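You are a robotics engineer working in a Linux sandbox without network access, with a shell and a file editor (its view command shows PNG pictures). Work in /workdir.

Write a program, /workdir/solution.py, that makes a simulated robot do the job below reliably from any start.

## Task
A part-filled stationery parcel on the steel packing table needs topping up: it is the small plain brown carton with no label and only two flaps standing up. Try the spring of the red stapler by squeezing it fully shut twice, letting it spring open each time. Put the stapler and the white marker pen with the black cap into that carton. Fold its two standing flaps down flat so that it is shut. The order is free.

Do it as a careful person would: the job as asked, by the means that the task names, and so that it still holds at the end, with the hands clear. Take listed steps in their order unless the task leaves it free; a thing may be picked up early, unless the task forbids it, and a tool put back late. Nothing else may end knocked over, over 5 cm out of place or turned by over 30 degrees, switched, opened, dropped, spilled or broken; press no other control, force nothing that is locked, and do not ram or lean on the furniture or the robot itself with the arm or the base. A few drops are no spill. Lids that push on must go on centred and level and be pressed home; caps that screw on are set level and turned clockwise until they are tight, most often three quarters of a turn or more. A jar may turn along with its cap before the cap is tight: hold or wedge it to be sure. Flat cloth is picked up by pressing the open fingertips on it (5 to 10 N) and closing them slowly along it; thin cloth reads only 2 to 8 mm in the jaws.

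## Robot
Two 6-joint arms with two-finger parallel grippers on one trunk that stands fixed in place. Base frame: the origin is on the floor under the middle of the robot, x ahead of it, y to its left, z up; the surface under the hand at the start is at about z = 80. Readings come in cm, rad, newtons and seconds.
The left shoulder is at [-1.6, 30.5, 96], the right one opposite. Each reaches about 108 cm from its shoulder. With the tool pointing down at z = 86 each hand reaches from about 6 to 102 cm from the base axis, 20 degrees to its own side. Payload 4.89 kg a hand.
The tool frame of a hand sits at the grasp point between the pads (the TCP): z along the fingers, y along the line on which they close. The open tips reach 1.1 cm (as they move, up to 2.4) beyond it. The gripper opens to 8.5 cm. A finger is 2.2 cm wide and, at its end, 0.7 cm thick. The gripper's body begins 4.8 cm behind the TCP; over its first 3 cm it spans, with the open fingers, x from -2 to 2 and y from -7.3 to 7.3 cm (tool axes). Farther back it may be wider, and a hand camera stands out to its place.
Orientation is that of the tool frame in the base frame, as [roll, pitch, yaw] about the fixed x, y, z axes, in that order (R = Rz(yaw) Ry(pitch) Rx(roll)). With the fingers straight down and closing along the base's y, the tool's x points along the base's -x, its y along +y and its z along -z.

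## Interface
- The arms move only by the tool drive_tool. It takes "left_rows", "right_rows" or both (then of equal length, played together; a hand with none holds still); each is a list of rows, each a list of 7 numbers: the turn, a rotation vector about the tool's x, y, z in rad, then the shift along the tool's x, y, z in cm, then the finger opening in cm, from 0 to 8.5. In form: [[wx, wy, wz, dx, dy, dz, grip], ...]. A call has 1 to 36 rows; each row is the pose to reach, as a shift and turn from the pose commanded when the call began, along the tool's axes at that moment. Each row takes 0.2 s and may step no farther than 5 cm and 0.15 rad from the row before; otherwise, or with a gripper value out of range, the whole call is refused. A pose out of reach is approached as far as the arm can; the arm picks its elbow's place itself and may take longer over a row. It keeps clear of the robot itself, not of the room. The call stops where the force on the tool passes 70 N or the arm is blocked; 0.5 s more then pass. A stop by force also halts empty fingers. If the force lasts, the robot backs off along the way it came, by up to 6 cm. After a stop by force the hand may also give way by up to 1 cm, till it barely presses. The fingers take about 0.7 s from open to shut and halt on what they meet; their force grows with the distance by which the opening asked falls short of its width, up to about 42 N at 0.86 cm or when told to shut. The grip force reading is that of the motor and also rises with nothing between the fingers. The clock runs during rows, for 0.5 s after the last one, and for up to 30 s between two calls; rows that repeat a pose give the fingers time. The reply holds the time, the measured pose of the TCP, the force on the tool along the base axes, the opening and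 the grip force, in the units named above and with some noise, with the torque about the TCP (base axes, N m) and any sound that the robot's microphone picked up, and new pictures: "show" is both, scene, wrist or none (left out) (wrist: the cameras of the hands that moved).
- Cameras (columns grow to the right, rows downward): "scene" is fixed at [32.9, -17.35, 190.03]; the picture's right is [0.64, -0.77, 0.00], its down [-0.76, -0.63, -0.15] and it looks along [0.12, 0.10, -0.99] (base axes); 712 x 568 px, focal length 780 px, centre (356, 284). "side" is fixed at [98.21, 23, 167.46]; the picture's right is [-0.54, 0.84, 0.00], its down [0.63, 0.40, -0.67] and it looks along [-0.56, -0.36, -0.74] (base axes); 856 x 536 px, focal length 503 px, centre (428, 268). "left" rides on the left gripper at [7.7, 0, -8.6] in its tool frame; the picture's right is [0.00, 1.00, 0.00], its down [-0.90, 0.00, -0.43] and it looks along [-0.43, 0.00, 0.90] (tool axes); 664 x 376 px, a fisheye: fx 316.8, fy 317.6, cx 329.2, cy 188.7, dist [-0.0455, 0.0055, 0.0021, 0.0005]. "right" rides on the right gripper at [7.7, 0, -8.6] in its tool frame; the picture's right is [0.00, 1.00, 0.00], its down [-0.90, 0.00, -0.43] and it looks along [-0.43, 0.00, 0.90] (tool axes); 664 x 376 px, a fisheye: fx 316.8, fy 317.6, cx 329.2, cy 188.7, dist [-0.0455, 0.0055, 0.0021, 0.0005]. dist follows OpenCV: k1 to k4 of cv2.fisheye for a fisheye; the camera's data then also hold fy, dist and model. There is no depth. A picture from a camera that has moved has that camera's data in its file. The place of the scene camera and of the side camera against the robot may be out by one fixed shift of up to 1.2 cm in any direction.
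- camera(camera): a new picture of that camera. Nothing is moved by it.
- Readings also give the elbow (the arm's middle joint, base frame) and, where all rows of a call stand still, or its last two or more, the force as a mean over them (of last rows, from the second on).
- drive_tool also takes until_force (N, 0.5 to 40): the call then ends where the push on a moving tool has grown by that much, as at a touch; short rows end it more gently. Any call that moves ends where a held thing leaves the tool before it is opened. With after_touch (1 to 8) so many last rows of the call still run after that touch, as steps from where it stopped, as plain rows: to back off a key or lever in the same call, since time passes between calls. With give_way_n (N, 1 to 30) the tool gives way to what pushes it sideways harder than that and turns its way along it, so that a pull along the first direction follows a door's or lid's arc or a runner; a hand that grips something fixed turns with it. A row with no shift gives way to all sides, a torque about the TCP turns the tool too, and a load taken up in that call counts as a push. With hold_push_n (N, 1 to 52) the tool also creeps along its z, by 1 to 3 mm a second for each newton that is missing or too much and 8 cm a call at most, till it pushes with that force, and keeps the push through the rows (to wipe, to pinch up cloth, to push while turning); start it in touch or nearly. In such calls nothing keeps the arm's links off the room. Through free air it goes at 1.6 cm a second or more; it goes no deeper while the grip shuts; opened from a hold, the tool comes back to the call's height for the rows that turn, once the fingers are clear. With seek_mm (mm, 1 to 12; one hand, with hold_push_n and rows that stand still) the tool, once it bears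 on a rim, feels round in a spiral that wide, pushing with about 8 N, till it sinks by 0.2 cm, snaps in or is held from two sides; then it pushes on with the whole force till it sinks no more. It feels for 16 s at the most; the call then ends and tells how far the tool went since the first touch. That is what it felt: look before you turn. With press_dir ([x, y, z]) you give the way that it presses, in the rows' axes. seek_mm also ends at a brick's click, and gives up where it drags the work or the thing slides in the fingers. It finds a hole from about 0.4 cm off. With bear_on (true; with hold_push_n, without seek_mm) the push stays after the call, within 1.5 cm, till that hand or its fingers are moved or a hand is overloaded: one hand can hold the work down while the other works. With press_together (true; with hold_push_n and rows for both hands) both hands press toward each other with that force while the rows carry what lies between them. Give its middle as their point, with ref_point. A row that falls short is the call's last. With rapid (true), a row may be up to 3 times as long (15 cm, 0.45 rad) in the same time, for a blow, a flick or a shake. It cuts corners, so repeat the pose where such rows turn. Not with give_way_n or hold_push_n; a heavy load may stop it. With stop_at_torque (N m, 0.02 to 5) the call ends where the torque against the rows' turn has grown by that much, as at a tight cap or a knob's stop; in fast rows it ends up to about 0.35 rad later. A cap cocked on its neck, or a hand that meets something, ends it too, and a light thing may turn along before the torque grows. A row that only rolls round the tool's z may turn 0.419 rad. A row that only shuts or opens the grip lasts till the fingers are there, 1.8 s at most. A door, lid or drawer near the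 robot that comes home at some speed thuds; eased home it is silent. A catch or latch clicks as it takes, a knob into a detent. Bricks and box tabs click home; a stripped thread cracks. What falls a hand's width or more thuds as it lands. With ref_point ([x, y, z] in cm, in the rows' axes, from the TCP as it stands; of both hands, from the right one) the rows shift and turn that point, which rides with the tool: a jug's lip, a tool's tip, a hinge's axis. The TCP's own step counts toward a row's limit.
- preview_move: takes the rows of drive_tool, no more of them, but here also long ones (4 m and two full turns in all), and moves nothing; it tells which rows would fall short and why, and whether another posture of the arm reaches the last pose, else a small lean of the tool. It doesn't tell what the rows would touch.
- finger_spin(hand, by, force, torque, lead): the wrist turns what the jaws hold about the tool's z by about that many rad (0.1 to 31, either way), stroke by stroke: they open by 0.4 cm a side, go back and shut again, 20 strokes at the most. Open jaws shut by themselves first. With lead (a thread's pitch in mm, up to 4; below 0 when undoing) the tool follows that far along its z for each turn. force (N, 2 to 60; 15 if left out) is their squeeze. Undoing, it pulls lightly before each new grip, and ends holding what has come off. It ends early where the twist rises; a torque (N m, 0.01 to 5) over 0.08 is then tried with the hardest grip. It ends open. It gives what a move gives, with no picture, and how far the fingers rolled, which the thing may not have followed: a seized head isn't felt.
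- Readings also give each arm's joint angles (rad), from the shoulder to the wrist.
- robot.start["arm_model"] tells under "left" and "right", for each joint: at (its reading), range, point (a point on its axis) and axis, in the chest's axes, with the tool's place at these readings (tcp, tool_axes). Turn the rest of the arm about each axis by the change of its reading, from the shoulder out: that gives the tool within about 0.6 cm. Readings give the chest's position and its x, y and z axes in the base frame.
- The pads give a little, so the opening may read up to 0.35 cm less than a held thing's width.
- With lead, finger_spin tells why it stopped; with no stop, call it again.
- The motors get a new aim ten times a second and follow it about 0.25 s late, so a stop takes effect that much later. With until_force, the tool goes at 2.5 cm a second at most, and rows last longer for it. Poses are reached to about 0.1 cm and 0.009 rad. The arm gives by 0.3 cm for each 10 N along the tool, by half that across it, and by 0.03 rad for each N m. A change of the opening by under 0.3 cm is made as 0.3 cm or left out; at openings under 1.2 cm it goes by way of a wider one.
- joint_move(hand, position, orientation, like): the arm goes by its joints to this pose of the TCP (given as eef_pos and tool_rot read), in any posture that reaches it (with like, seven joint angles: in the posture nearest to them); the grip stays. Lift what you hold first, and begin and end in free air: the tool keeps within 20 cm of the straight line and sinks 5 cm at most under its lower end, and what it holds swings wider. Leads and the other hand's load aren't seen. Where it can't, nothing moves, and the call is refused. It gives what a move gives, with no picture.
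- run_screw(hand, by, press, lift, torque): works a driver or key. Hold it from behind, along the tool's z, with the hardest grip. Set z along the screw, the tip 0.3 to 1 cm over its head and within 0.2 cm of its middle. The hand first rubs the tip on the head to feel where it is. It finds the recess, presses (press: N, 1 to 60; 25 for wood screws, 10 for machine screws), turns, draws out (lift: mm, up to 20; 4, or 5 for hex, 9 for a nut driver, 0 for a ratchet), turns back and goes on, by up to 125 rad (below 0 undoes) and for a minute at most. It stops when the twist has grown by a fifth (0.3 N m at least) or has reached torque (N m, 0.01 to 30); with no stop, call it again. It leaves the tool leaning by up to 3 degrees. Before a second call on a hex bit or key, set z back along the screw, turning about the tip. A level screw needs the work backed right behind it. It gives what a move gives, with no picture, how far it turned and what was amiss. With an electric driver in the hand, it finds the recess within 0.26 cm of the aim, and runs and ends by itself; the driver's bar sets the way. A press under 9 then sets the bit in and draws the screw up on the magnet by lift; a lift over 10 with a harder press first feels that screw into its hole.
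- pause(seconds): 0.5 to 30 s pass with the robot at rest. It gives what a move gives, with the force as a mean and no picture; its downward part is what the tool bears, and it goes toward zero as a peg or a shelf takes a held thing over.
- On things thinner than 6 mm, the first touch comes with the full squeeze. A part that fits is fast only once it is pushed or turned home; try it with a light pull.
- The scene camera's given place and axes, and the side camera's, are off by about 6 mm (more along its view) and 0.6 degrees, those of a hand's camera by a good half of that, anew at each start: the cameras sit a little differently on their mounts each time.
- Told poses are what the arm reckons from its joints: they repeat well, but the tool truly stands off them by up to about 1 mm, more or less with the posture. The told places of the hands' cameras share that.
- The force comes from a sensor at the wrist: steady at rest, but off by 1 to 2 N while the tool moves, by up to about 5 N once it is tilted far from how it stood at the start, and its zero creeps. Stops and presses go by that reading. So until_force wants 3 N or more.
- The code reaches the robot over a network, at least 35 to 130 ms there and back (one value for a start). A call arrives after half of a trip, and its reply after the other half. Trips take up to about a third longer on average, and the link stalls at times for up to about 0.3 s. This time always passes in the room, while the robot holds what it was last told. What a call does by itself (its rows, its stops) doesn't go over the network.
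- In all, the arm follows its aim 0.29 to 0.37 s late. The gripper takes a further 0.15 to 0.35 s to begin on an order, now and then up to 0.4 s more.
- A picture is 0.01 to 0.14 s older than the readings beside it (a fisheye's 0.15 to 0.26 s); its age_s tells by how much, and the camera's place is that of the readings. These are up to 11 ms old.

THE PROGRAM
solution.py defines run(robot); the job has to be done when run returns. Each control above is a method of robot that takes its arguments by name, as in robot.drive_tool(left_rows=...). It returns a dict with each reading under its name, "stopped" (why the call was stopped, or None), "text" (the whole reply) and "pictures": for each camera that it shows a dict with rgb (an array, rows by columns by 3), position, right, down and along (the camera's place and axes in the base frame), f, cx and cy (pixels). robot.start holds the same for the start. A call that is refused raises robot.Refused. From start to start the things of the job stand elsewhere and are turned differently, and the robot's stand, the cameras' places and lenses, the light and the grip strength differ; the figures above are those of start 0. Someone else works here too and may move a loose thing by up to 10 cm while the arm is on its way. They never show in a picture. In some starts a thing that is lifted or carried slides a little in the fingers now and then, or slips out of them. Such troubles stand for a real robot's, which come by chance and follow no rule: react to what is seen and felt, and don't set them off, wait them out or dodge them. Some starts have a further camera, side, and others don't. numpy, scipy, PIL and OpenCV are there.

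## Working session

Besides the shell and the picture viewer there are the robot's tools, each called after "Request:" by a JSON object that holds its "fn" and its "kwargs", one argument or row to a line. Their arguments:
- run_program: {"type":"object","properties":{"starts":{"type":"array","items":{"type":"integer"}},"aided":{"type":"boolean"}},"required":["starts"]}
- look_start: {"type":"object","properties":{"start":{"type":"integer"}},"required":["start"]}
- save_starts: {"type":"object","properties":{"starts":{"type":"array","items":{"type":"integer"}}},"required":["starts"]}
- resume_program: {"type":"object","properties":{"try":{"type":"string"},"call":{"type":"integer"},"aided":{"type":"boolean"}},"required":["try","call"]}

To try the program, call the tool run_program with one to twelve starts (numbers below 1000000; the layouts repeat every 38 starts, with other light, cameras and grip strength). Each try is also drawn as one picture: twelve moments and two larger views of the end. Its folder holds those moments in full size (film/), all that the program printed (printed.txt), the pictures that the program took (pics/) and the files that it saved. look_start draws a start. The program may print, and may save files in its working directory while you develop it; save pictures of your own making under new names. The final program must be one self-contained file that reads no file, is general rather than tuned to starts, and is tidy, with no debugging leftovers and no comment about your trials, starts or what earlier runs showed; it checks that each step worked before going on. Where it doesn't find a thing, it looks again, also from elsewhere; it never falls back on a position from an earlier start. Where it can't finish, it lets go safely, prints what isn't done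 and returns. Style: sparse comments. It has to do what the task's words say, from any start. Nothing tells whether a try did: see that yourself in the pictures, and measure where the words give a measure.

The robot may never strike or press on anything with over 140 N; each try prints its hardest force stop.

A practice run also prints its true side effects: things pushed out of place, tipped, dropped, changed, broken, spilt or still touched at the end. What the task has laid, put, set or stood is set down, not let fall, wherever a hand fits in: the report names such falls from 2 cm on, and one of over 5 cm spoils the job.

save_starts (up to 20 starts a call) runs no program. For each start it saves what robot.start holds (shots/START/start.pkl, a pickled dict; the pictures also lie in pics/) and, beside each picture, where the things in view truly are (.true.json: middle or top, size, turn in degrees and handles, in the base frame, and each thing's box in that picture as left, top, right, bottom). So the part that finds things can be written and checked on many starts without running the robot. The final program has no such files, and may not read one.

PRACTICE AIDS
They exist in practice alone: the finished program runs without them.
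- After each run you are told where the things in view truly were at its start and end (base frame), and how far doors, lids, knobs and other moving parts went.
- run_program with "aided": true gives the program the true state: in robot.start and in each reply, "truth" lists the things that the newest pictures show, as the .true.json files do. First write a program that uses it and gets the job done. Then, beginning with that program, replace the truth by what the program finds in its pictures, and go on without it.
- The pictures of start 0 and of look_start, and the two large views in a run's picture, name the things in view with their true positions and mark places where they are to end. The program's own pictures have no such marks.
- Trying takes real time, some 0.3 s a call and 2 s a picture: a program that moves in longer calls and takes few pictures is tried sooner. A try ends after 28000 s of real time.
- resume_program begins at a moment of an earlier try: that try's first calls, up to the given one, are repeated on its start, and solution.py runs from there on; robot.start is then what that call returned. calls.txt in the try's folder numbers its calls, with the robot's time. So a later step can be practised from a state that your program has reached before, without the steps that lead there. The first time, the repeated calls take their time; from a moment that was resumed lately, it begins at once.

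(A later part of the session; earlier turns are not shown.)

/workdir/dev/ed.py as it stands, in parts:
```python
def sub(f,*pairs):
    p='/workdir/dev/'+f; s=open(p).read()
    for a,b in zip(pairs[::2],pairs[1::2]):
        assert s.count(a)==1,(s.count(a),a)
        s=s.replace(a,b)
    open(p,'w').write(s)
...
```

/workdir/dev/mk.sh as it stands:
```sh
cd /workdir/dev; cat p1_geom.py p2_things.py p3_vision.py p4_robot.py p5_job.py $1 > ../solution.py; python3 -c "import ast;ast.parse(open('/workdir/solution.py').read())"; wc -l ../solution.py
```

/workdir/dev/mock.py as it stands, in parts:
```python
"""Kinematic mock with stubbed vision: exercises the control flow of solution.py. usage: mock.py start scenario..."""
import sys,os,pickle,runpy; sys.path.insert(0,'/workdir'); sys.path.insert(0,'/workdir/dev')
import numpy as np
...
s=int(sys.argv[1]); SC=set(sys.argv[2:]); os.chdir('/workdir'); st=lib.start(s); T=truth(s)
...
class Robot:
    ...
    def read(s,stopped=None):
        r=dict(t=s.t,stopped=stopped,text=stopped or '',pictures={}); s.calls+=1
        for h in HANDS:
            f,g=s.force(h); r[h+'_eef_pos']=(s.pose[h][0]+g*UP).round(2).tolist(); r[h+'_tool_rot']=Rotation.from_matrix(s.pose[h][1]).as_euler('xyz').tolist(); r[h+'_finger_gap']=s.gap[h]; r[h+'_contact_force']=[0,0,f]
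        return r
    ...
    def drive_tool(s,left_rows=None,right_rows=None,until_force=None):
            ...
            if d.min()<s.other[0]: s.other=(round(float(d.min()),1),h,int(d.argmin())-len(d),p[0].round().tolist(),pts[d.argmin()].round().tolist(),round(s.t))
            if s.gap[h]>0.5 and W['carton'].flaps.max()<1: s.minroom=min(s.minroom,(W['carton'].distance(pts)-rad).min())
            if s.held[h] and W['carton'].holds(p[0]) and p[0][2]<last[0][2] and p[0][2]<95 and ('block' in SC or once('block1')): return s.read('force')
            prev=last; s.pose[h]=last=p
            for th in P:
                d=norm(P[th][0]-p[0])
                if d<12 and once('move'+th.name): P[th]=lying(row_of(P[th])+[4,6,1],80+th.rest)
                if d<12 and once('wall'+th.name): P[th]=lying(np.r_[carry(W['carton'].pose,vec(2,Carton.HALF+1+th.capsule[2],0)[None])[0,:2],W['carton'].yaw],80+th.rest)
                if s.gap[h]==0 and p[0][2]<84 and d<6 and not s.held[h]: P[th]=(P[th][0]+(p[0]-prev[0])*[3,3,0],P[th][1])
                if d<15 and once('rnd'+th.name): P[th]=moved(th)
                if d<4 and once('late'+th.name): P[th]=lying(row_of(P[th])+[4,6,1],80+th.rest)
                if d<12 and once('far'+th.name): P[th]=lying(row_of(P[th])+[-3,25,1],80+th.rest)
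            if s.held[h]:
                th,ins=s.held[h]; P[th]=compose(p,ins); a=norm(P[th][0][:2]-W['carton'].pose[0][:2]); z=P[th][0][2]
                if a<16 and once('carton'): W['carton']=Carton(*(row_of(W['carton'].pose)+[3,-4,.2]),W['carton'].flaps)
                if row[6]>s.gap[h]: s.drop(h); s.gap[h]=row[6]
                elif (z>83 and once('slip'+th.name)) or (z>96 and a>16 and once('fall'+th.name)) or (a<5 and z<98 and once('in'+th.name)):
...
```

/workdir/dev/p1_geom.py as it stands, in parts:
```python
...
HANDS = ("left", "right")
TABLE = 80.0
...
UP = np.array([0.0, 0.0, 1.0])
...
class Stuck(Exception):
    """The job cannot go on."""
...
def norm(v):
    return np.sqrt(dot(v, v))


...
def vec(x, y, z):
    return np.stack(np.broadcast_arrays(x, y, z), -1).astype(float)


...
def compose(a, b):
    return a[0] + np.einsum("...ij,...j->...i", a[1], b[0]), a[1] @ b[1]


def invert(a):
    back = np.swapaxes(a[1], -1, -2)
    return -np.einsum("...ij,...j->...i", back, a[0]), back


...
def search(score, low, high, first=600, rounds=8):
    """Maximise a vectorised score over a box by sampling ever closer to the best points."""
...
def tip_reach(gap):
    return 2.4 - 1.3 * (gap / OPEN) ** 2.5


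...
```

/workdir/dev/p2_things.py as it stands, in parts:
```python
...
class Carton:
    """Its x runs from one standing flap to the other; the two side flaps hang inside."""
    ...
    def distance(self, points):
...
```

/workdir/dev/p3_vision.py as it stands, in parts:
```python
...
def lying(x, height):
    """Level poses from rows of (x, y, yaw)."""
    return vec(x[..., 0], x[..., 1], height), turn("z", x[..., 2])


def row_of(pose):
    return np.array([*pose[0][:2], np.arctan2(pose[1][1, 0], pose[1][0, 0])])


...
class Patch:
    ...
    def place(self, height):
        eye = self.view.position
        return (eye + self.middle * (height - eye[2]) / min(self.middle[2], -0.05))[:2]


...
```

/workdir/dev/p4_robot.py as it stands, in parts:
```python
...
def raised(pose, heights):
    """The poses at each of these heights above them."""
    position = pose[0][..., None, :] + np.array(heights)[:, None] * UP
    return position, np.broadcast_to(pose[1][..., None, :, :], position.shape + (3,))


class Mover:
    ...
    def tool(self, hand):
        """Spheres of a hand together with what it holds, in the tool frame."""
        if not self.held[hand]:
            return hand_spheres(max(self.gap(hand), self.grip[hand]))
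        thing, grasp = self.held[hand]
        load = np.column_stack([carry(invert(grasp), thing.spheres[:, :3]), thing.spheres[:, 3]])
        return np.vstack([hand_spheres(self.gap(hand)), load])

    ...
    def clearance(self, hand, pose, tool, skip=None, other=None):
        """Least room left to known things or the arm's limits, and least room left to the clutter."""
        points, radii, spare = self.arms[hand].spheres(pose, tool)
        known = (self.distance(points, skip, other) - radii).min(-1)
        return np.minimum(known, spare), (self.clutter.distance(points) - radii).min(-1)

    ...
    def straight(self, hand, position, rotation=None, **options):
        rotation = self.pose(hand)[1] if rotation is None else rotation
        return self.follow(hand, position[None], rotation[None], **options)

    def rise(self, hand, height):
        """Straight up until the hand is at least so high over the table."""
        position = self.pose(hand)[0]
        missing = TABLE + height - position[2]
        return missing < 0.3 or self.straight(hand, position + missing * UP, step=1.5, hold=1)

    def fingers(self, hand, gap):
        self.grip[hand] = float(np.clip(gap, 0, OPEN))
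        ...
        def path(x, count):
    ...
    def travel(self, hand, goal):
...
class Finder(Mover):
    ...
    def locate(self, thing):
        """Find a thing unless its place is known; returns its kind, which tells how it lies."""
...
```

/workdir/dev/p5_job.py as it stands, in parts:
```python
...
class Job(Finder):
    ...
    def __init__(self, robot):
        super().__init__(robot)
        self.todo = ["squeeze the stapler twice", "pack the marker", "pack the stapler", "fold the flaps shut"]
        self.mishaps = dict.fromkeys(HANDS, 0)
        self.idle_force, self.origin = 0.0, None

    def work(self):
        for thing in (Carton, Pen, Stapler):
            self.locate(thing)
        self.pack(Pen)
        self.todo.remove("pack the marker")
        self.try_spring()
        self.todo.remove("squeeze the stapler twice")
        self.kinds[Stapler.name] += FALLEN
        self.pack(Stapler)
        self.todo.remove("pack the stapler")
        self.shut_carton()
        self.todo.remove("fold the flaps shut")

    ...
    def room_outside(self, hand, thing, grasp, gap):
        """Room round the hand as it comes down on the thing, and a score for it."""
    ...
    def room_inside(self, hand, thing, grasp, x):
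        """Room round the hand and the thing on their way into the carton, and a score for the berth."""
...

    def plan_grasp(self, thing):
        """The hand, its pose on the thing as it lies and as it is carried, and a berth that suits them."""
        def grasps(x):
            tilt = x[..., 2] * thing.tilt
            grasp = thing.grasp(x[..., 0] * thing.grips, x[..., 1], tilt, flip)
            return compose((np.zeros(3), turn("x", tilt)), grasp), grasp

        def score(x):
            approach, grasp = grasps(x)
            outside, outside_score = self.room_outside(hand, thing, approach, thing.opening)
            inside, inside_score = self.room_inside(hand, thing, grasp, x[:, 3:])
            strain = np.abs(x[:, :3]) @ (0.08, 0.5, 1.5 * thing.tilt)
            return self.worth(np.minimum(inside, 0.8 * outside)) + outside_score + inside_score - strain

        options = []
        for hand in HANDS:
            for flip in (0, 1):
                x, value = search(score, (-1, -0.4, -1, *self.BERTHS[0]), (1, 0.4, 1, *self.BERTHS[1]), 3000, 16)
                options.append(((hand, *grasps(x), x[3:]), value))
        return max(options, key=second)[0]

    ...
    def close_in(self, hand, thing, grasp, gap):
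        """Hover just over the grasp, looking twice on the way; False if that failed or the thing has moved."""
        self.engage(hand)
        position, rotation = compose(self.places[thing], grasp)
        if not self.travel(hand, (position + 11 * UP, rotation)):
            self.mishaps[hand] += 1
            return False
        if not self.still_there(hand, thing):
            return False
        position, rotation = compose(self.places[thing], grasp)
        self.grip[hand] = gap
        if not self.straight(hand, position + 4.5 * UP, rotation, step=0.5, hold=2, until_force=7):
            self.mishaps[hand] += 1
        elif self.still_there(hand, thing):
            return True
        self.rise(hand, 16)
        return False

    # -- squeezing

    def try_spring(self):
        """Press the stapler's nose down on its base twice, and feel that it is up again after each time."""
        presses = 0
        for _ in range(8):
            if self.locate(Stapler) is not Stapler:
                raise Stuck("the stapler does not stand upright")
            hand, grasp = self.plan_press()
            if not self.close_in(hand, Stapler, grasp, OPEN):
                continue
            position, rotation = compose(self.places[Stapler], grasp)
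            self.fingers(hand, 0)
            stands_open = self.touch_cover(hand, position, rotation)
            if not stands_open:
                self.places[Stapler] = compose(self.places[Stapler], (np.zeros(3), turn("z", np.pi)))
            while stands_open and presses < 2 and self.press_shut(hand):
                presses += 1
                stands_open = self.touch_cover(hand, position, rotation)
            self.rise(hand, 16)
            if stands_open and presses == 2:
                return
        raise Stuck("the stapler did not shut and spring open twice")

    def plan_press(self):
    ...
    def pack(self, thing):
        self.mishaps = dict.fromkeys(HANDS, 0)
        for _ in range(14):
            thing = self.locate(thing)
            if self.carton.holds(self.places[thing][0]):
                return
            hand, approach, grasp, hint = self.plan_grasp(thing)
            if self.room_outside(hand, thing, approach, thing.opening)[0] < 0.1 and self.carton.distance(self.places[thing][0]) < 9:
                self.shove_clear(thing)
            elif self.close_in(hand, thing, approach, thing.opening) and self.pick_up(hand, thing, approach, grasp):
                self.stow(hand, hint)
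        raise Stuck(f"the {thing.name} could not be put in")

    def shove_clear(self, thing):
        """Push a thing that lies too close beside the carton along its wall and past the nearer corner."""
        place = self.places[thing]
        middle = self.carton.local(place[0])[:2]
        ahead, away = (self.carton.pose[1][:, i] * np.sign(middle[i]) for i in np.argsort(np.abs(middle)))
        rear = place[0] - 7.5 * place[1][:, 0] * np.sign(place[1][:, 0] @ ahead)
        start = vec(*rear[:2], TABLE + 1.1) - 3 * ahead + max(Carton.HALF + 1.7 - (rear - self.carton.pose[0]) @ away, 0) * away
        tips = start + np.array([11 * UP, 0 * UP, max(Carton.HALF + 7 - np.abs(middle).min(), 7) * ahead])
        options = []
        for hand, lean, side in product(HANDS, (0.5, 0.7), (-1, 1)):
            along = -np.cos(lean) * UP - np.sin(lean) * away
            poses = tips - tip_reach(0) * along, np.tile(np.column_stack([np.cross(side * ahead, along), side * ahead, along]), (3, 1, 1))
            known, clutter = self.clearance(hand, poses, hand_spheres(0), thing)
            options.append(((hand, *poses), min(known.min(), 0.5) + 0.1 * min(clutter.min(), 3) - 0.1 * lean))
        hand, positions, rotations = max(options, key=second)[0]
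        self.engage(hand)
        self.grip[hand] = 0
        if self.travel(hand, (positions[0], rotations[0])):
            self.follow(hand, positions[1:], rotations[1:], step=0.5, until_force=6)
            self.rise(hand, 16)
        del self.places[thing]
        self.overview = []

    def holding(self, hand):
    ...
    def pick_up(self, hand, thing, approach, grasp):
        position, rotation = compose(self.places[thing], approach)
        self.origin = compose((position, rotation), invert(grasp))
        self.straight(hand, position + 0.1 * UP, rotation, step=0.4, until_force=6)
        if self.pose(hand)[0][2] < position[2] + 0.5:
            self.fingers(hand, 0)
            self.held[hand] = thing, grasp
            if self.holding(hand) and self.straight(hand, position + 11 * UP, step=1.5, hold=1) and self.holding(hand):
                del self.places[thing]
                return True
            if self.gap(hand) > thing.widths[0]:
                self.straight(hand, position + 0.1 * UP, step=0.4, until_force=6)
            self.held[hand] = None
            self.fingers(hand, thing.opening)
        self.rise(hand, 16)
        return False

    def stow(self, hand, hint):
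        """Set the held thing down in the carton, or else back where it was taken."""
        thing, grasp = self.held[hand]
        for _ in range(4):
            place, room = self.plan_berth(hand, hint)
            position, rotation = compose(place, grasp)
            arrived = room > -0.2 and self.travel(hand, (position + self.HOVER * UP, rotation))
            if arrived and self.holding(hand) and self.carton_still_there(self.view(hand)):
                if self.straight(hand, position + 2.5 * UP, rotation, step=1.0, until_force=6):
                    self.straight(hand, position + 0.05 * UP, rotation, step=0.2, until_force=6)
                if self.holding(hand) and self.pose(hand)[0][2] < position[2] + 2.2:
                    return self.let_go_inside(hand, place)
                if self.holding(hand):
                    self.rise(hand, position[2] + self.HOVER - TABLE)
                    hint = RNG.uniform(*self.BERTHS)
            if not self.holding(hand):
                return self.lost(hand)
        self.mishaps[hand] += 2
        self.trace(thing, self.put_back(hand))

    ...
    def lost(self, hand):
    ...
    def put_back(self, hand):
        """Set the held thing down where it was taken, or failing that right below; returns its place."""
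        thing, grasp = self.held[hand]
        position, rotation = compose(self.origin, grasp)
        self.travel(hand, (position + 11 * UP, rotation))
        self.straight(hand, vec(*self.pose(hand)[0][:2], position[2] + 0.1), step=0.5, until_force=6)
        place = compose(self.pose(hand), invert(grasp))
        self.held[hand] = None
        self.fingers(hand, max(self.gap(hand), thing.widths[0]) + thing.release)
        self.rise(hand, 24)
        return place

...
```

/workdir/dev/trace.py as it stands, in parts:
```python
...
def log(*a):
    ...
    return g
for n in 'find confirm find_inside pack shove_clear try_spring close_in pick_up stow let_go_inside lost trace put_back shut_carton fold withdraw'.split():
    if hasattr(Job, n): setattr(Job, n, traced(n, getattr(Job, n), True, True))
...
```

View /workdir/runs/019_start1/film.png

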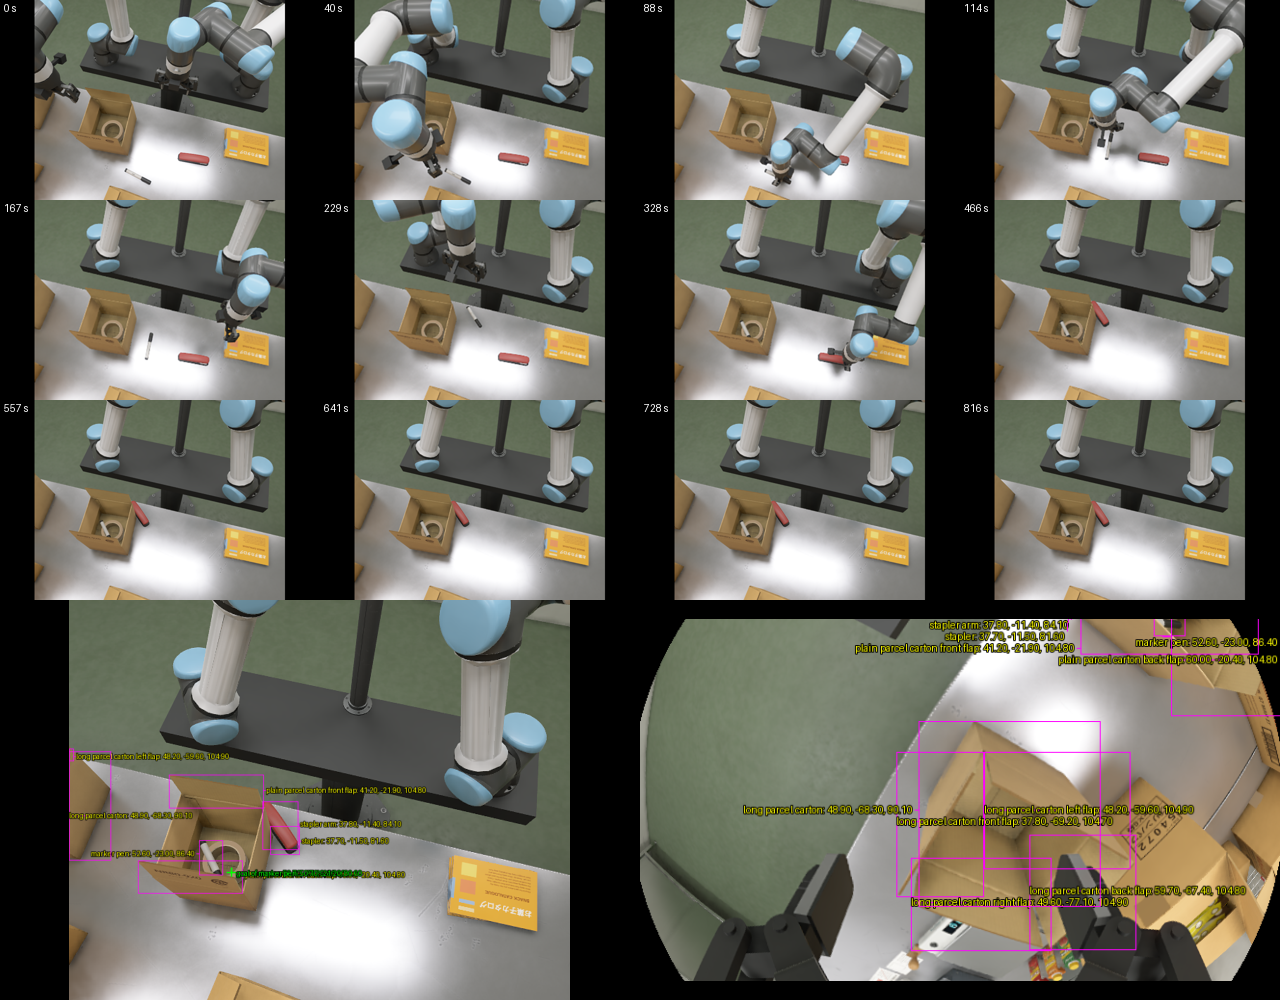

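```bash
cd /workdir/dev; cat ed.py; cat > /tmp/e1.py <<'EOF'
import sys; sys.path.insert(0,'/workdir/dev')
from ed import *
sub('p5_job.py',
'self.idle_force, self.origin = 0.0, None','self.idle_force, self.homes = 0.0, {}',
'''        for thing in (Carton, Pen, Stapler):
            self.locate(thing)
''','''        self.locate(Carton)
        for thing in (Pen, Stapler):
            self.homes[thing.name] = row_of(self.places[self.locate(thing)])
''',
'''    def plan_grasp(self, thing):
        """The hand, its pose on the thing as it lies and as it is carried, and a berth that suits them."""
''','''    def plan_grasp(self, thing, by_end=False):
        """The hand, its pose on the thing as it lies and as it is carried, and a berth; by_end needs no berth to suit."""
''',
'''            inside, inside_score = self.room_inside(hand, thing, grasp, x[:, 3:])
''','''            inside, inside_score = (9, 0) if by_end else self.room_inside(hand, thing, grasp, x[:, 3:])
''',
'''        options = []
        for hand in HANDS:
            for flip in (0, 1):
                x, value = search(score, (-1, -0.4, -1, *self.BERTHS[0]), (1, 0.4, 1, *self.BERTHS[1]), 3000, 16)
                options.append(((hand, *grasps(x), x[3:]), value))
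''','''        options, span = [], np.array([5 / thing.grips, 0.6, 1] if by_end else [1, 0.4, 1])
        for hand, flip in product(HANDS, (0, 1)):
            x, value = search(score, (*-span, *self.BERTHS[0]), (*span, *self.BERTHS[1]), 3000, 16)
            options.append(((hand, *grasps(x), x[3:]), value))
''',
'''            hand, approach, grasp, hint = self.plan_grasp(thing)
            if self.room_outside(hand, thing, approach, thing.opening)[0] < 0.1 and self.carton.distance(self.places[thing][0]) < 9:
                self.shove_clear(thing)
            elif self.close_in(hand, thing, approach, thing.opening) and self.pick_up(hand, thing, approach, grasp):
                self.stow(hand, hint)
        raise Stuck(f"the {thing.name} could not be put in")
''','''            hand, approach, grasp, hint = self.plan_grasp(thing)
            if self.cramped(hand, thing, approach):
                self.fetch_out(thing)
            elif self.pick_up(hand, thing, approach, grasp):
                self.stow(hand, hint)
        raise Stuck(f"the {thing.name} could not be put in")

    def cramped(self, hand, thing, approach):
        return self.room_outside(hand, thing, approach, thing.opening)[0] < 0.1 and self.carton.distance(self.places[thing][0]) < 9

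    def fetch_out(self, thing):
        """Bring a thing that lies too close beside the carton back into the open."""
        hand, approach, grasp, _ = self.plan_grasp(thing, by_end=True)
        if self.cramped(hand, thing, approach):
            self.shove(thing)
        elif self.pick_up(hand, thing, approach, grasp):
            self.put_back(hand)
        self.places.pop(thing, None)
        self.overview = []
''',
'''    def shove_clear(self, thing):
        """Push a thing that lies too close beside the carton along its wall and past the nearer corner."""''',
'''    def shove(self, thing):
        """Push a thing along the carton's wall until one end stands out past the nearer corner."""''',
'max(Carton.HALF + 7 - np.abs(middle).min(), 7) * ahead','max(Carton.HALF + 4 - np.abs(middle).min(), 6) * ahead',
'''            self.rise(hand, 16)
        del self.places[thing]
        self.overview = []
''','''            self.rise(hand, 16)
''',
'''        position, rotation = compose(self.places[thing], approach)
        self.origin = compose((position, rotation), invert(grasp))
''','''        if not self.close_in(hand, thing, approach, thing.opening):
            return False
        position, rotation = compose(self.places[thing], approach)
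''',
'''Set the held thing down in the carton, or else back where it was taken.''','''Set the held thing down in the carton, or else back on the table.''',
'''        """Set the held thing down where it was taken, or failing that right below; returns its place."""
        thing, grasp = self.held[hand]
        position, rotation = compose(self.origin, grasp)
''','''        """Set the held thing down where it first lay, or failing that right below; returns its place."""
        def pose(x):
            return compose(lying(x, TABLE + thing.rest), grasp)

        def score(x):
            return np.minimum(*self.clearance(hand, raised(pose(x), (0, 11)), self.tool(hand))).min(-1)

        thing, grasp = self.held[hand]
        home, span = self.homes[thing.name], np.array([1, 1, np.pi])
        position, rotation = pose(search(score, home - span, home + span, 200, 2)[0])
''')
EOF
python3 /tmp/e1.py; sed -i "s/pack shove_clear try_spring/pack fetch_out shove try_spring/" trace.py
cat > wall.py <<'EOF'

# DEV: lay the load along the carton's wall and push it up to the wall
_todo = {'marker', 'stapler'}
_rng = np.random.default_rng()
_stow = Job.stow
def _stow2(s, hand, hint):
    thing, grasp = s.held[hand]
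    if thing.name not in _todo: return _stow(s, hand, hint)
    _todo.discard(thing.name); c = s.carton
    axes = [c.pose[1][:, i] * k for i in (0, 1) for k in (-1, 1)]; away = max(axes, key=lambda a: a[1]); ahead = np.cross(UP, away)
    spot_ = c.pose[0] + away * (Carton.HALF + 9) + ahead * _rng.uniform(-3, 5)
    opts = [lying(np.r_[spot_[:2], np.arctan2(ahead[1], ahead[0]) + k], TABLE + thing.rest) for k in (0, np.pi)]
    o = max(opts, key=lambda p: s.clearance(hand, compose(p, grasp), s.tool(hand))[0]); p, R = compose(o, grasp)
    s.travel(hand, (p + 11 * UP, R))
    if not s.holding(hand): return s.lost(hand)
    s.straight(hand, p + 0.1 * UP, step=0.5, until_force=6); s.held[hand] = None; s.fingers(hand, s.gap(hand) + 1.1); s.rise(hand, 22)
    along = -np.cos(.5) * UP - np.sin(.5) * away; R = np.column_stack([np.cross(ahead, along), ahead, along])
    if R[:, 0] @ away < 0: R = R * [-1, -1, 1]
    gap = 8.0; start = vec(*o[0][:2], TABLE + 1.0) + 5 * away - tip_reach(gap) * along; s.grip[hand] = gap
    if s.travel(hand, (start + 9 * UP, R)):
        s.straight(hand, start, R, step=1.0); s.straight(hand, start - (_rng.uniform(8.5, 11) if thing is Pen else _rng.uniform(6.5, 8.5)) * away, R, step=0.4, until_force=5)
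        s.straight(hand, s.pose(hand)[0] + away, R); s.rise(hand, 22)
    log('LAID'); s.overview = []; s.places.pop(thing, None)
Job.stow = _stow2
EOF
python3 - <<'EOF'
p='/workdir/dev/mock.py'; t=open(p).read()
t=t.replace("if s.gap[h]==0 and p[0][2]<84 and d<6 and not s.held[h]: P[th]=(P[th][0]+(p[0]-prev[0])*[3,3,0],P[th][1])",
"if s.gap[h]==0 and p[0][2]<84 and not s.held[h] and abs(p[0][2]-prev[0][2])<.05 and norm((p[0]+2.4*p[1][:,2]-P[th][0])[:2])<7.6: P[th]=(P[th][0]+(p[0]-prev[0])*[1,1,0],P[th][1])")
open(p,'w').write(t)
EOF
sh mk.sh trace.py; cd ..; (python3 dev/mock.py 13; python3 dev/mock.py 13 wallmarker wallstapler; python3 dev/mock.py 1 wallmarker wallstapler;  python3 dev/mock.py 13 block) 2>&1 | cut -c1-250
```

```text
def sub(f,*pairs):
    p='/workdir/dev/'+f; s=open(p).read()
    for a,b in zip(pairs[::2],pairs[1::2]):
        assert s.count(a)==1,(s.count(a),a)
        s=s.replace(a,b)
    open(p,'w').write(s)
def between(f,a,b,new):
    p='/workdir/dev/'+f; s=open(p).read(); i=s.index(a); j=s.index(b,i) if b else len(s)
    open(p,'w').write(s[:i]+new+s[j:])
1368 ../solution.py
Done.
13 [] presses 2 in [True, True] flaps [1.6 1.6] t 211 calls 95 pics 20 room 1.1  OTHER (10.2, 'right', -41, [64.0, -21.0, 110.0], [65.0, -15.0, 116.0], 172) /tmp/mock7690
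EVENT wallmarker
EVENT wallstapler
Trouble: the stapler did not shut and spring open twice
Not done: squeeze the stapler twice, pack the stapler, fold the flaps shut
13 ['wallmarker', 'wallstapler'] presses 0 in [True, False] flaps [0.  0.1] t 180 calls 76 pics 21 room 0.3  OTHER (7.0, 'left', -49, [63.0, -9.0, 84.0], [67.0, -7.0, 94.0], 112) /tmp/mock7694
EVENT wallmarker
EVENT wallstapler
Done.
1 ['wallmarker', 'wallstapler'] presses 2 in [True, True] flaps [1.6 1.6] t 344 calls 147 pics 33 room -0.3  OTHER (1.2, 'left', -37, [67.0, -6.0, 94.0], [73.0, -5.0, 99.0], 48) /tmp/mock7698
Trouble: the marker could not be put in
Not done: squeeze the stapler twice, pack the marker, pack the stapler, fold the flaps shut
13 ['block'] presses 0 in [False, False] flaps [0.  0.1] t 1513 calls 630 pics 176 room 0.5  OTHER (12.9, 'left', -17, [49.0, -20.0, 95.0], [58.0, -4.0, 121.0], 200) /tmp/mock7688
```

```bash
cd /workdir/dev; cat > /tmp/e2.py <<'EOF'
import sys; sys.path.insert(0,'/workdir/dev')
from ed import *
sub('p5_job.py',
'''            hand, grasp = self.plan_press()
''','''            hand, grasp = self.plan_press()
            if self.cramped(hand, Stapler, grasp):
                self.fetch_out(Stapler)
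                continue
''')
EOF
python3 /tmp/e2.py; sh mk.sh trace.py; cd ..; python3 dev/mock.py 13 wallmarker wallstapler 2>&1 | cut -c1-250;  sh dev/mk.sh "trace.py wall.py"
```

```text
1371 ../solution.py
EVENT wallmarker
EVENT wallstapler
Done.
13 ['wallmarker', 'wallstapler'] presses 2 in [True, True] flaps [1.6 1.6] t 400 calls 170 pics 39 room 0.3  OTHER (3.9, 'left', -49, [66.0, -7.0, 96.0], [70.0, -8.0, 105.0], 269) /tmp/mock7726
1395 ../solution.py
```

Request:
{"fn": "run_program", "kwargs": {
  "starts": [1,12,27],
  "aided": true
}}

```text
start 1: the program ran to its end; ended at 513 s after 173 calls; force stops 0; side effects: none; picture: runs/020_start1/film.png
truly, at the start (base frame, cm): stapler arm middle [53.5, 20.4, 84.1], turned to -0.0 degrees (shut 0.0, open 9.0); stapler middle [53.5, 20.6, 81.6], turned -86.0 degrees; plain parcel carton top [50.7, -21.1, 80.6], turned -86.0 degrees; marker pen middle [67.8, -3.2, 80.9], turned 79.0 degrees; plain parcel carton front flap middle [41.2, -21.8, 104.8], turned to 1.7 degrees (shut 90.0, open -10.0); plain parcel carton back flap middle [60.0, -20.4, 104.8], turned to 3.4 degrees (shut 90.0, open -10.0); plain parcel carton right flap middle [51.4, -29.6, 95.6], turned to 168.0 degrees (shut 90.0, open -10.0); plain parcel carton left flap middle [50.0, -12.6, 95.6], turned to 168.0 degrees (shut 90.0, open -10.0); long parcel carton left flap middle [48.2, -59.6, 104.9], turned to 1.4 degrees (shut 90.0, open -10.0); plain parcel carton middle [50.7, -21.1, 90.1], turned -86.0 degrees; brown tape roll middle [50.7, -21.1, 83.1], turned -90.0 degrees; long parcel carton back flap middle [59.7, -67.4, 104.8], turned to -7.0 degrees (shut 90.0, open -10.0)
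truly, at the end (base frame, cm): stapler arm middle [50.7, -22.2, 89.7], turned to -0.0 degrees (shut 0.0, open 9.0); stapler middle [50.8, -22.1, 87.2], turned -137.0 degrees; marker pen middle [48.4, -19.0, 86.4], turned -138.0 degrees; plain parcel carton front flap middle [46.0, -21.5, 99.9], turned to 90.0 degrees (shut 90.0, open -10.0); plain parcel carton back flap middle [55.4, -20.8, 99.9], turned to 90.0 degrees (shut 90.0, open -10.0); long parcel carton front flap middle [37.8, -69.2, 104.7], turned to -10.0 degrees (shut 90.0, open -10.0); long parcel carton left flap middle [48.2, -59.6, 104.9], turned to 1.4 degrees (shut 90.0, open -10.0); long parcel carton right flap middle [49.6, -77.1, 104.9], turned to 0.0 degrees (shut 90.0, open -10.0); long parcel carton back flap middle [59.7, -67.4, 104.8], turned to -7.0 degrees (shut 90.0, open -10.0); long parcel carton middle [48.9, -68.3, 90.1], turned -85.0 degrees
truly, parts that move: stapler arm turns from 0 (shut) to 9 (open) degrees: -0 at the start, -0 to 9 on the way, -0 at the end; plain parcel carton front flap turns from 90 (shut) to -10 (open) degrees: 1.7 at the start, 1.7 to 90.1 on the way, 90 at the end; plain parcel carton back flap turns from 90 (shut) to -10 (open) degrees: 3.4 at the start, 3.4 to 90.2 on the way, 90 at the end; plain parcel carton right flap turns from 90 (shut) to -10 (open) degrees: 168 at the start, 168 to 168.1 on the way, 168.1 at the end; plain parcel carton left flap turns from 90 (shut) to -10 (open) degrees: 168 at the start, 168 to 168.1 on the way, 168.1 at the end; long parcel carton left flap turns from 90 (shut) to -10 (open) degrees: 1.4 at the start, 1.4 to 1.4 on the way, 1.4 at the end; long parcel carton back flap turns from 90 (shut) to -10 (open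) degrees: -7 at the start, -7 to -7 on the way, -7 at the end; long parcel carton front flap turns from 90 (shut) to -10 (open) degrees: -10 at the start, -10 to -10 on the way, -10 at the end
Done.

start 12: the program ran to its end; ended at 722 s after 228 calls; force stops 0; side effects: none; picture: runs/020_start12/film.png
truly, at the start (base frame, cm): stapler arm middle [39.4, 4.2, 84.1], turned to -0.0 degrees (shut 0.0, open 9.0); stapler middle [39.3, 4.1, 81.6], turned 61.0 degrees; plain parcel carton top [50.7, -33.5, 80.6], turned -86.0 degrees; marker pen middle [67.5, 7.7, 80.9], turned 135.0 degrees; plain parcel carton front flap middle [41.2, -34.2, 104.8], turned to 1.7 degrees (shut 90.0, open -10.0); plain parcel carton back flap middle [60.0, -32.8, 104.8], turned to 3.4 degrees (shut 90.0, open -10.0); long parcel carton left flap middle [48.2, -71.9, 104.9], turned to 1.4 degrees (shut 90.0, open -10.0); plain parcel carton right flap middle [51.3, -42.0, 95.6], turned to 168.0 degrees (shut 90.0, open -10.0); long parcel carton back flap middle [59.7, -79.7, 104.8], turned to -7.0 degrees (shut 90.0, open -10.0); long parcel carton front flap middle [37.8, -81.5, 104.7], turned to -10.0 degrees (shut 90.0, open -10.0); plain parcel carton left flap middle [50.0, -25.0, 95.6], turned to 168.0 degrees (shut 90.0, open -10.0); custard puff case front flap middle [80.2, -68.7, 109.4], turned to 99.0 degrees (shut 90.0, open -10.0); long parcel carton right flap middle [49.6, -89.4, 104.9], turned to 0.0 degrees (shut 90.0, open -10.0); plain parcel carton middle [50.7, -33.5, 90.1], turned -86.0 degrees
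truly, at the end (base frame, cm): stapler arm middle [49.3, -33.4, 89.7], turned to -0.0 degrees (shut 0.0, open 9.0); stapler middle [49.2, -33.4, 87.2], turned 35.0 degrees; marker pen middle [52.5, -35.7, 86.6], turned 34.0 degrees; plain parcel carton front flap middle [38.8, -34.4, 104.2], turned to -28.2 degrees (shut 90.0, open -10.0); plain parcel carton back flap middle [55.4, -33.1, 99.9], turned to 90.1 degrees (shut 90.0, open -10.0); long parcel carton left flap middle [48.2, -71.9, 104.9], turned to 1.4 degrees (shut 90.0, open -10.0); long parcel carton front flap middle [37.8, -81.5, 104.7], turned to -10.0 degrees (shut 90.0, open -10.0); long parcel carton back flap middle [59.7, -79.7, 104.8], turned to -7.0 degrees (shut 90.0, open -10.0); long parcel carton right flap middle [49.6, -89.4, 104.9], turned to 0.0 degrees (shut 90.0, open -10.0); plain parcel carton right flap middle [51.4, -42.1, 95.6], turned to 168.1 degrees (shut 90.0, open -10.0)
truly, parts that move: stapler arm turns from 0 (shut) to 9 (open) degrees: -0 at the start, -0 to 9 on the way, -0 at the end; plain parcel carton front flap turns from 90 (shut) to -10 (open) degrees: 1.7 at the start, -28.2 to 1.7 on the way, -28.2 at the end; plain parcel carton back flap turns from 90 (shut) to -10 (open) degrees: 3.4 at the start, 3.4 to 90.2 on the way, 90.1 at the end; long parcel carton left flap turns from 90 (shut) to -10 (open) degrees: 1.4 at the start, 1.4 to 1.4 on the way, 1.4 at the end; plain parcel carton right flap turns from 90 (shut) to -10 (open) degrees: 168 at the start, 168 to 168.1 on the way, 168.1 at the end; long parcel carton back flap turns from 90 (shut) to -10 (open) degrees: -7 at the start, -7 to -7 on the way, -7 at the end; long parcel carton front flap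 turns from 90 (shut) to -10 (open) degrees: -10 at the start, -10 to -10 on the way, -10 at the end; plain parcel carton left flap turns from 90 (shut) to -10 (open) degrees: 168 at the start, 168 to 168.1 on the way, 168.1 at the end
Trouble: the flaps do not lie flat
Not done: fold the flaps shut

start 27: the program ran to its end; ended at 651 s after 210 calls; force stops 0; side effects: none; picture: runs/020_start27/film.png
truly, at the start (base frame, cm): stapler arm middle [35.0, 10.1, 84.1], turned to -0.0 degrees (shut 0.0, open 9.0); stapler middle [35.1, 10.1, 81.6], turned 156.0 degrees; plain parcel carton top [53.7, -12.9, 80.6], turned -86.0 degrees; marker pen middle [53.3, 29.0, 80.9], turned -40.0 degrees; plain parcel carton front flap middle [44.2, -13.6, 104.8], turned to 1.7 degrees (shut 90.0, open -10.0); plain parcel carton back flap middle [63.0, -12.2, 104.8], turned to 3.4 degrees (shut 90.0, open -10.0); plain parcel carton right flap middle [54.4, -21.4, 95.6], turned to 168.0 degrees (shut 90.0, open -10.0); long parcel carton left flap middle [51.2, -51.4, 104.9], turned to 1.4 degrees (shut 90.0, open -10.0); plain parcel carton left flap middle [53.0, -4.4, 95.6], turned to 168.0 degrees (shut 90.0, open -10.0); plain parcel carton middle [53.7, -12.9, 90.1], turned -86.0 degrees; brown tape roll middle [53.7, -12.9, 83.1], turned -90.0 degrees; long parcel carton back flap middle [62.7, -59.2, 104.8], turned to -7.0 degrees (shut 90.0, open -10.0); rice cracker case front flap middle [78.0, 4.4, 106.8], turned to 97.2 degrees (shut 90.0, open -10.0); long parcel carton front flap middle [40.8, -61.0, 104.7], turned to -10.0 degrees (shut 90.0, open -10.0); rice cracker case right flap middle [90.4, -7.2, 114.2], turned to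 26.9 degrees (shut 90.0, open -10.0)
truly, at the end (base frame, cm): stapler arm middle [55.0, -13.6, 89.7], turned to -0.0 degrees (shut 0.0, open 9.0); stapler middle [55.1, -13.5, 87.2], turned -138.0 degrees; plain parcel carton top [52.1, -11.8, 80.6], turned -70.0 degrees; marker pen middle [46.4, -9.8, 86.1], turned 70.0 degrees; plain parcel carton front flap middle [47.7, -13.4, 99.9], turned to 90.2 degrees (shut 90.0, open -10.0); plain parcel carton back flap middle [63.5, -7.7, 104.1], turned to -29.9 degrees (shut 90.0, open -10.0); long parcel carton front flap middle [40.8, -61.0, 104.7], turned to -10.0 degrees (shut 90.0, open -10.0); long parcel carton left flap middle [51.2, -51.4, 104.9], turned to 1.4 degrees (shut 90.0, open -10.0); long parcel carton right flap middle [52.6, -68.9, 104.9], turned to 0.0 degrees (shut 90.0, open -10.0); long parcel carton back flap middle [62.7, -59.2, 104.8], turned to -7.0 degrees (shut 90.0, open -10.0); long parcel carton middle [51.9, -60.1, 90.1], turned -85.0 degrees; custard puff case front flap middle [75.2, -63.7, 109.4], turned to 99.0 degrees (shut 90.0, open -10.0)
truly, parts that move: stapler arm turns from 0 (shut) to 9 (open) degrees: -0 at the start, -0 to 9 on the way, -0 at the end; plain parcel carton front flap turns from 90 (shut) to -10 (open) degrees: 1.7 at the start, 1.7 to 90.2 on the way, 90.2 at the end; plain parcel carton back flap turns from 90 (shut) to -10 (open) degrees: 3.4 at the start, -29.9 to 3.4 on the way, -29.9 at the end; plain parcel carton right flap turns from 90 (shut) to -10 (open) degrees: 168 at the start, 168 to 168.1 on the way, 168.1 at the end; long parcel carton left flap turns from 90 (shut) to -10 (open) degrees: 1.4 at the start, 1.4 to 1.4 on the way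, 1.4 at the end; plain parcel carton left flap turns from 90 (shut) to -10 (open) degrees: 168 at the start, 168 to 168.1 on the way, 168.1 at the end; long parcel carton back flap turns from 90 (shut) to -10 (open) degrees: -7 at the start, -7 to -7 on the way, -7 at the end; rice cracker case front flap turns from 90 (shut) to -10 (open) degrees: 97.2 at the start, 97.2 to 97.2 on the way, 97.2 at the end
Trouble: the flaps do not lie flat
Not done: fold the flaps shut
```

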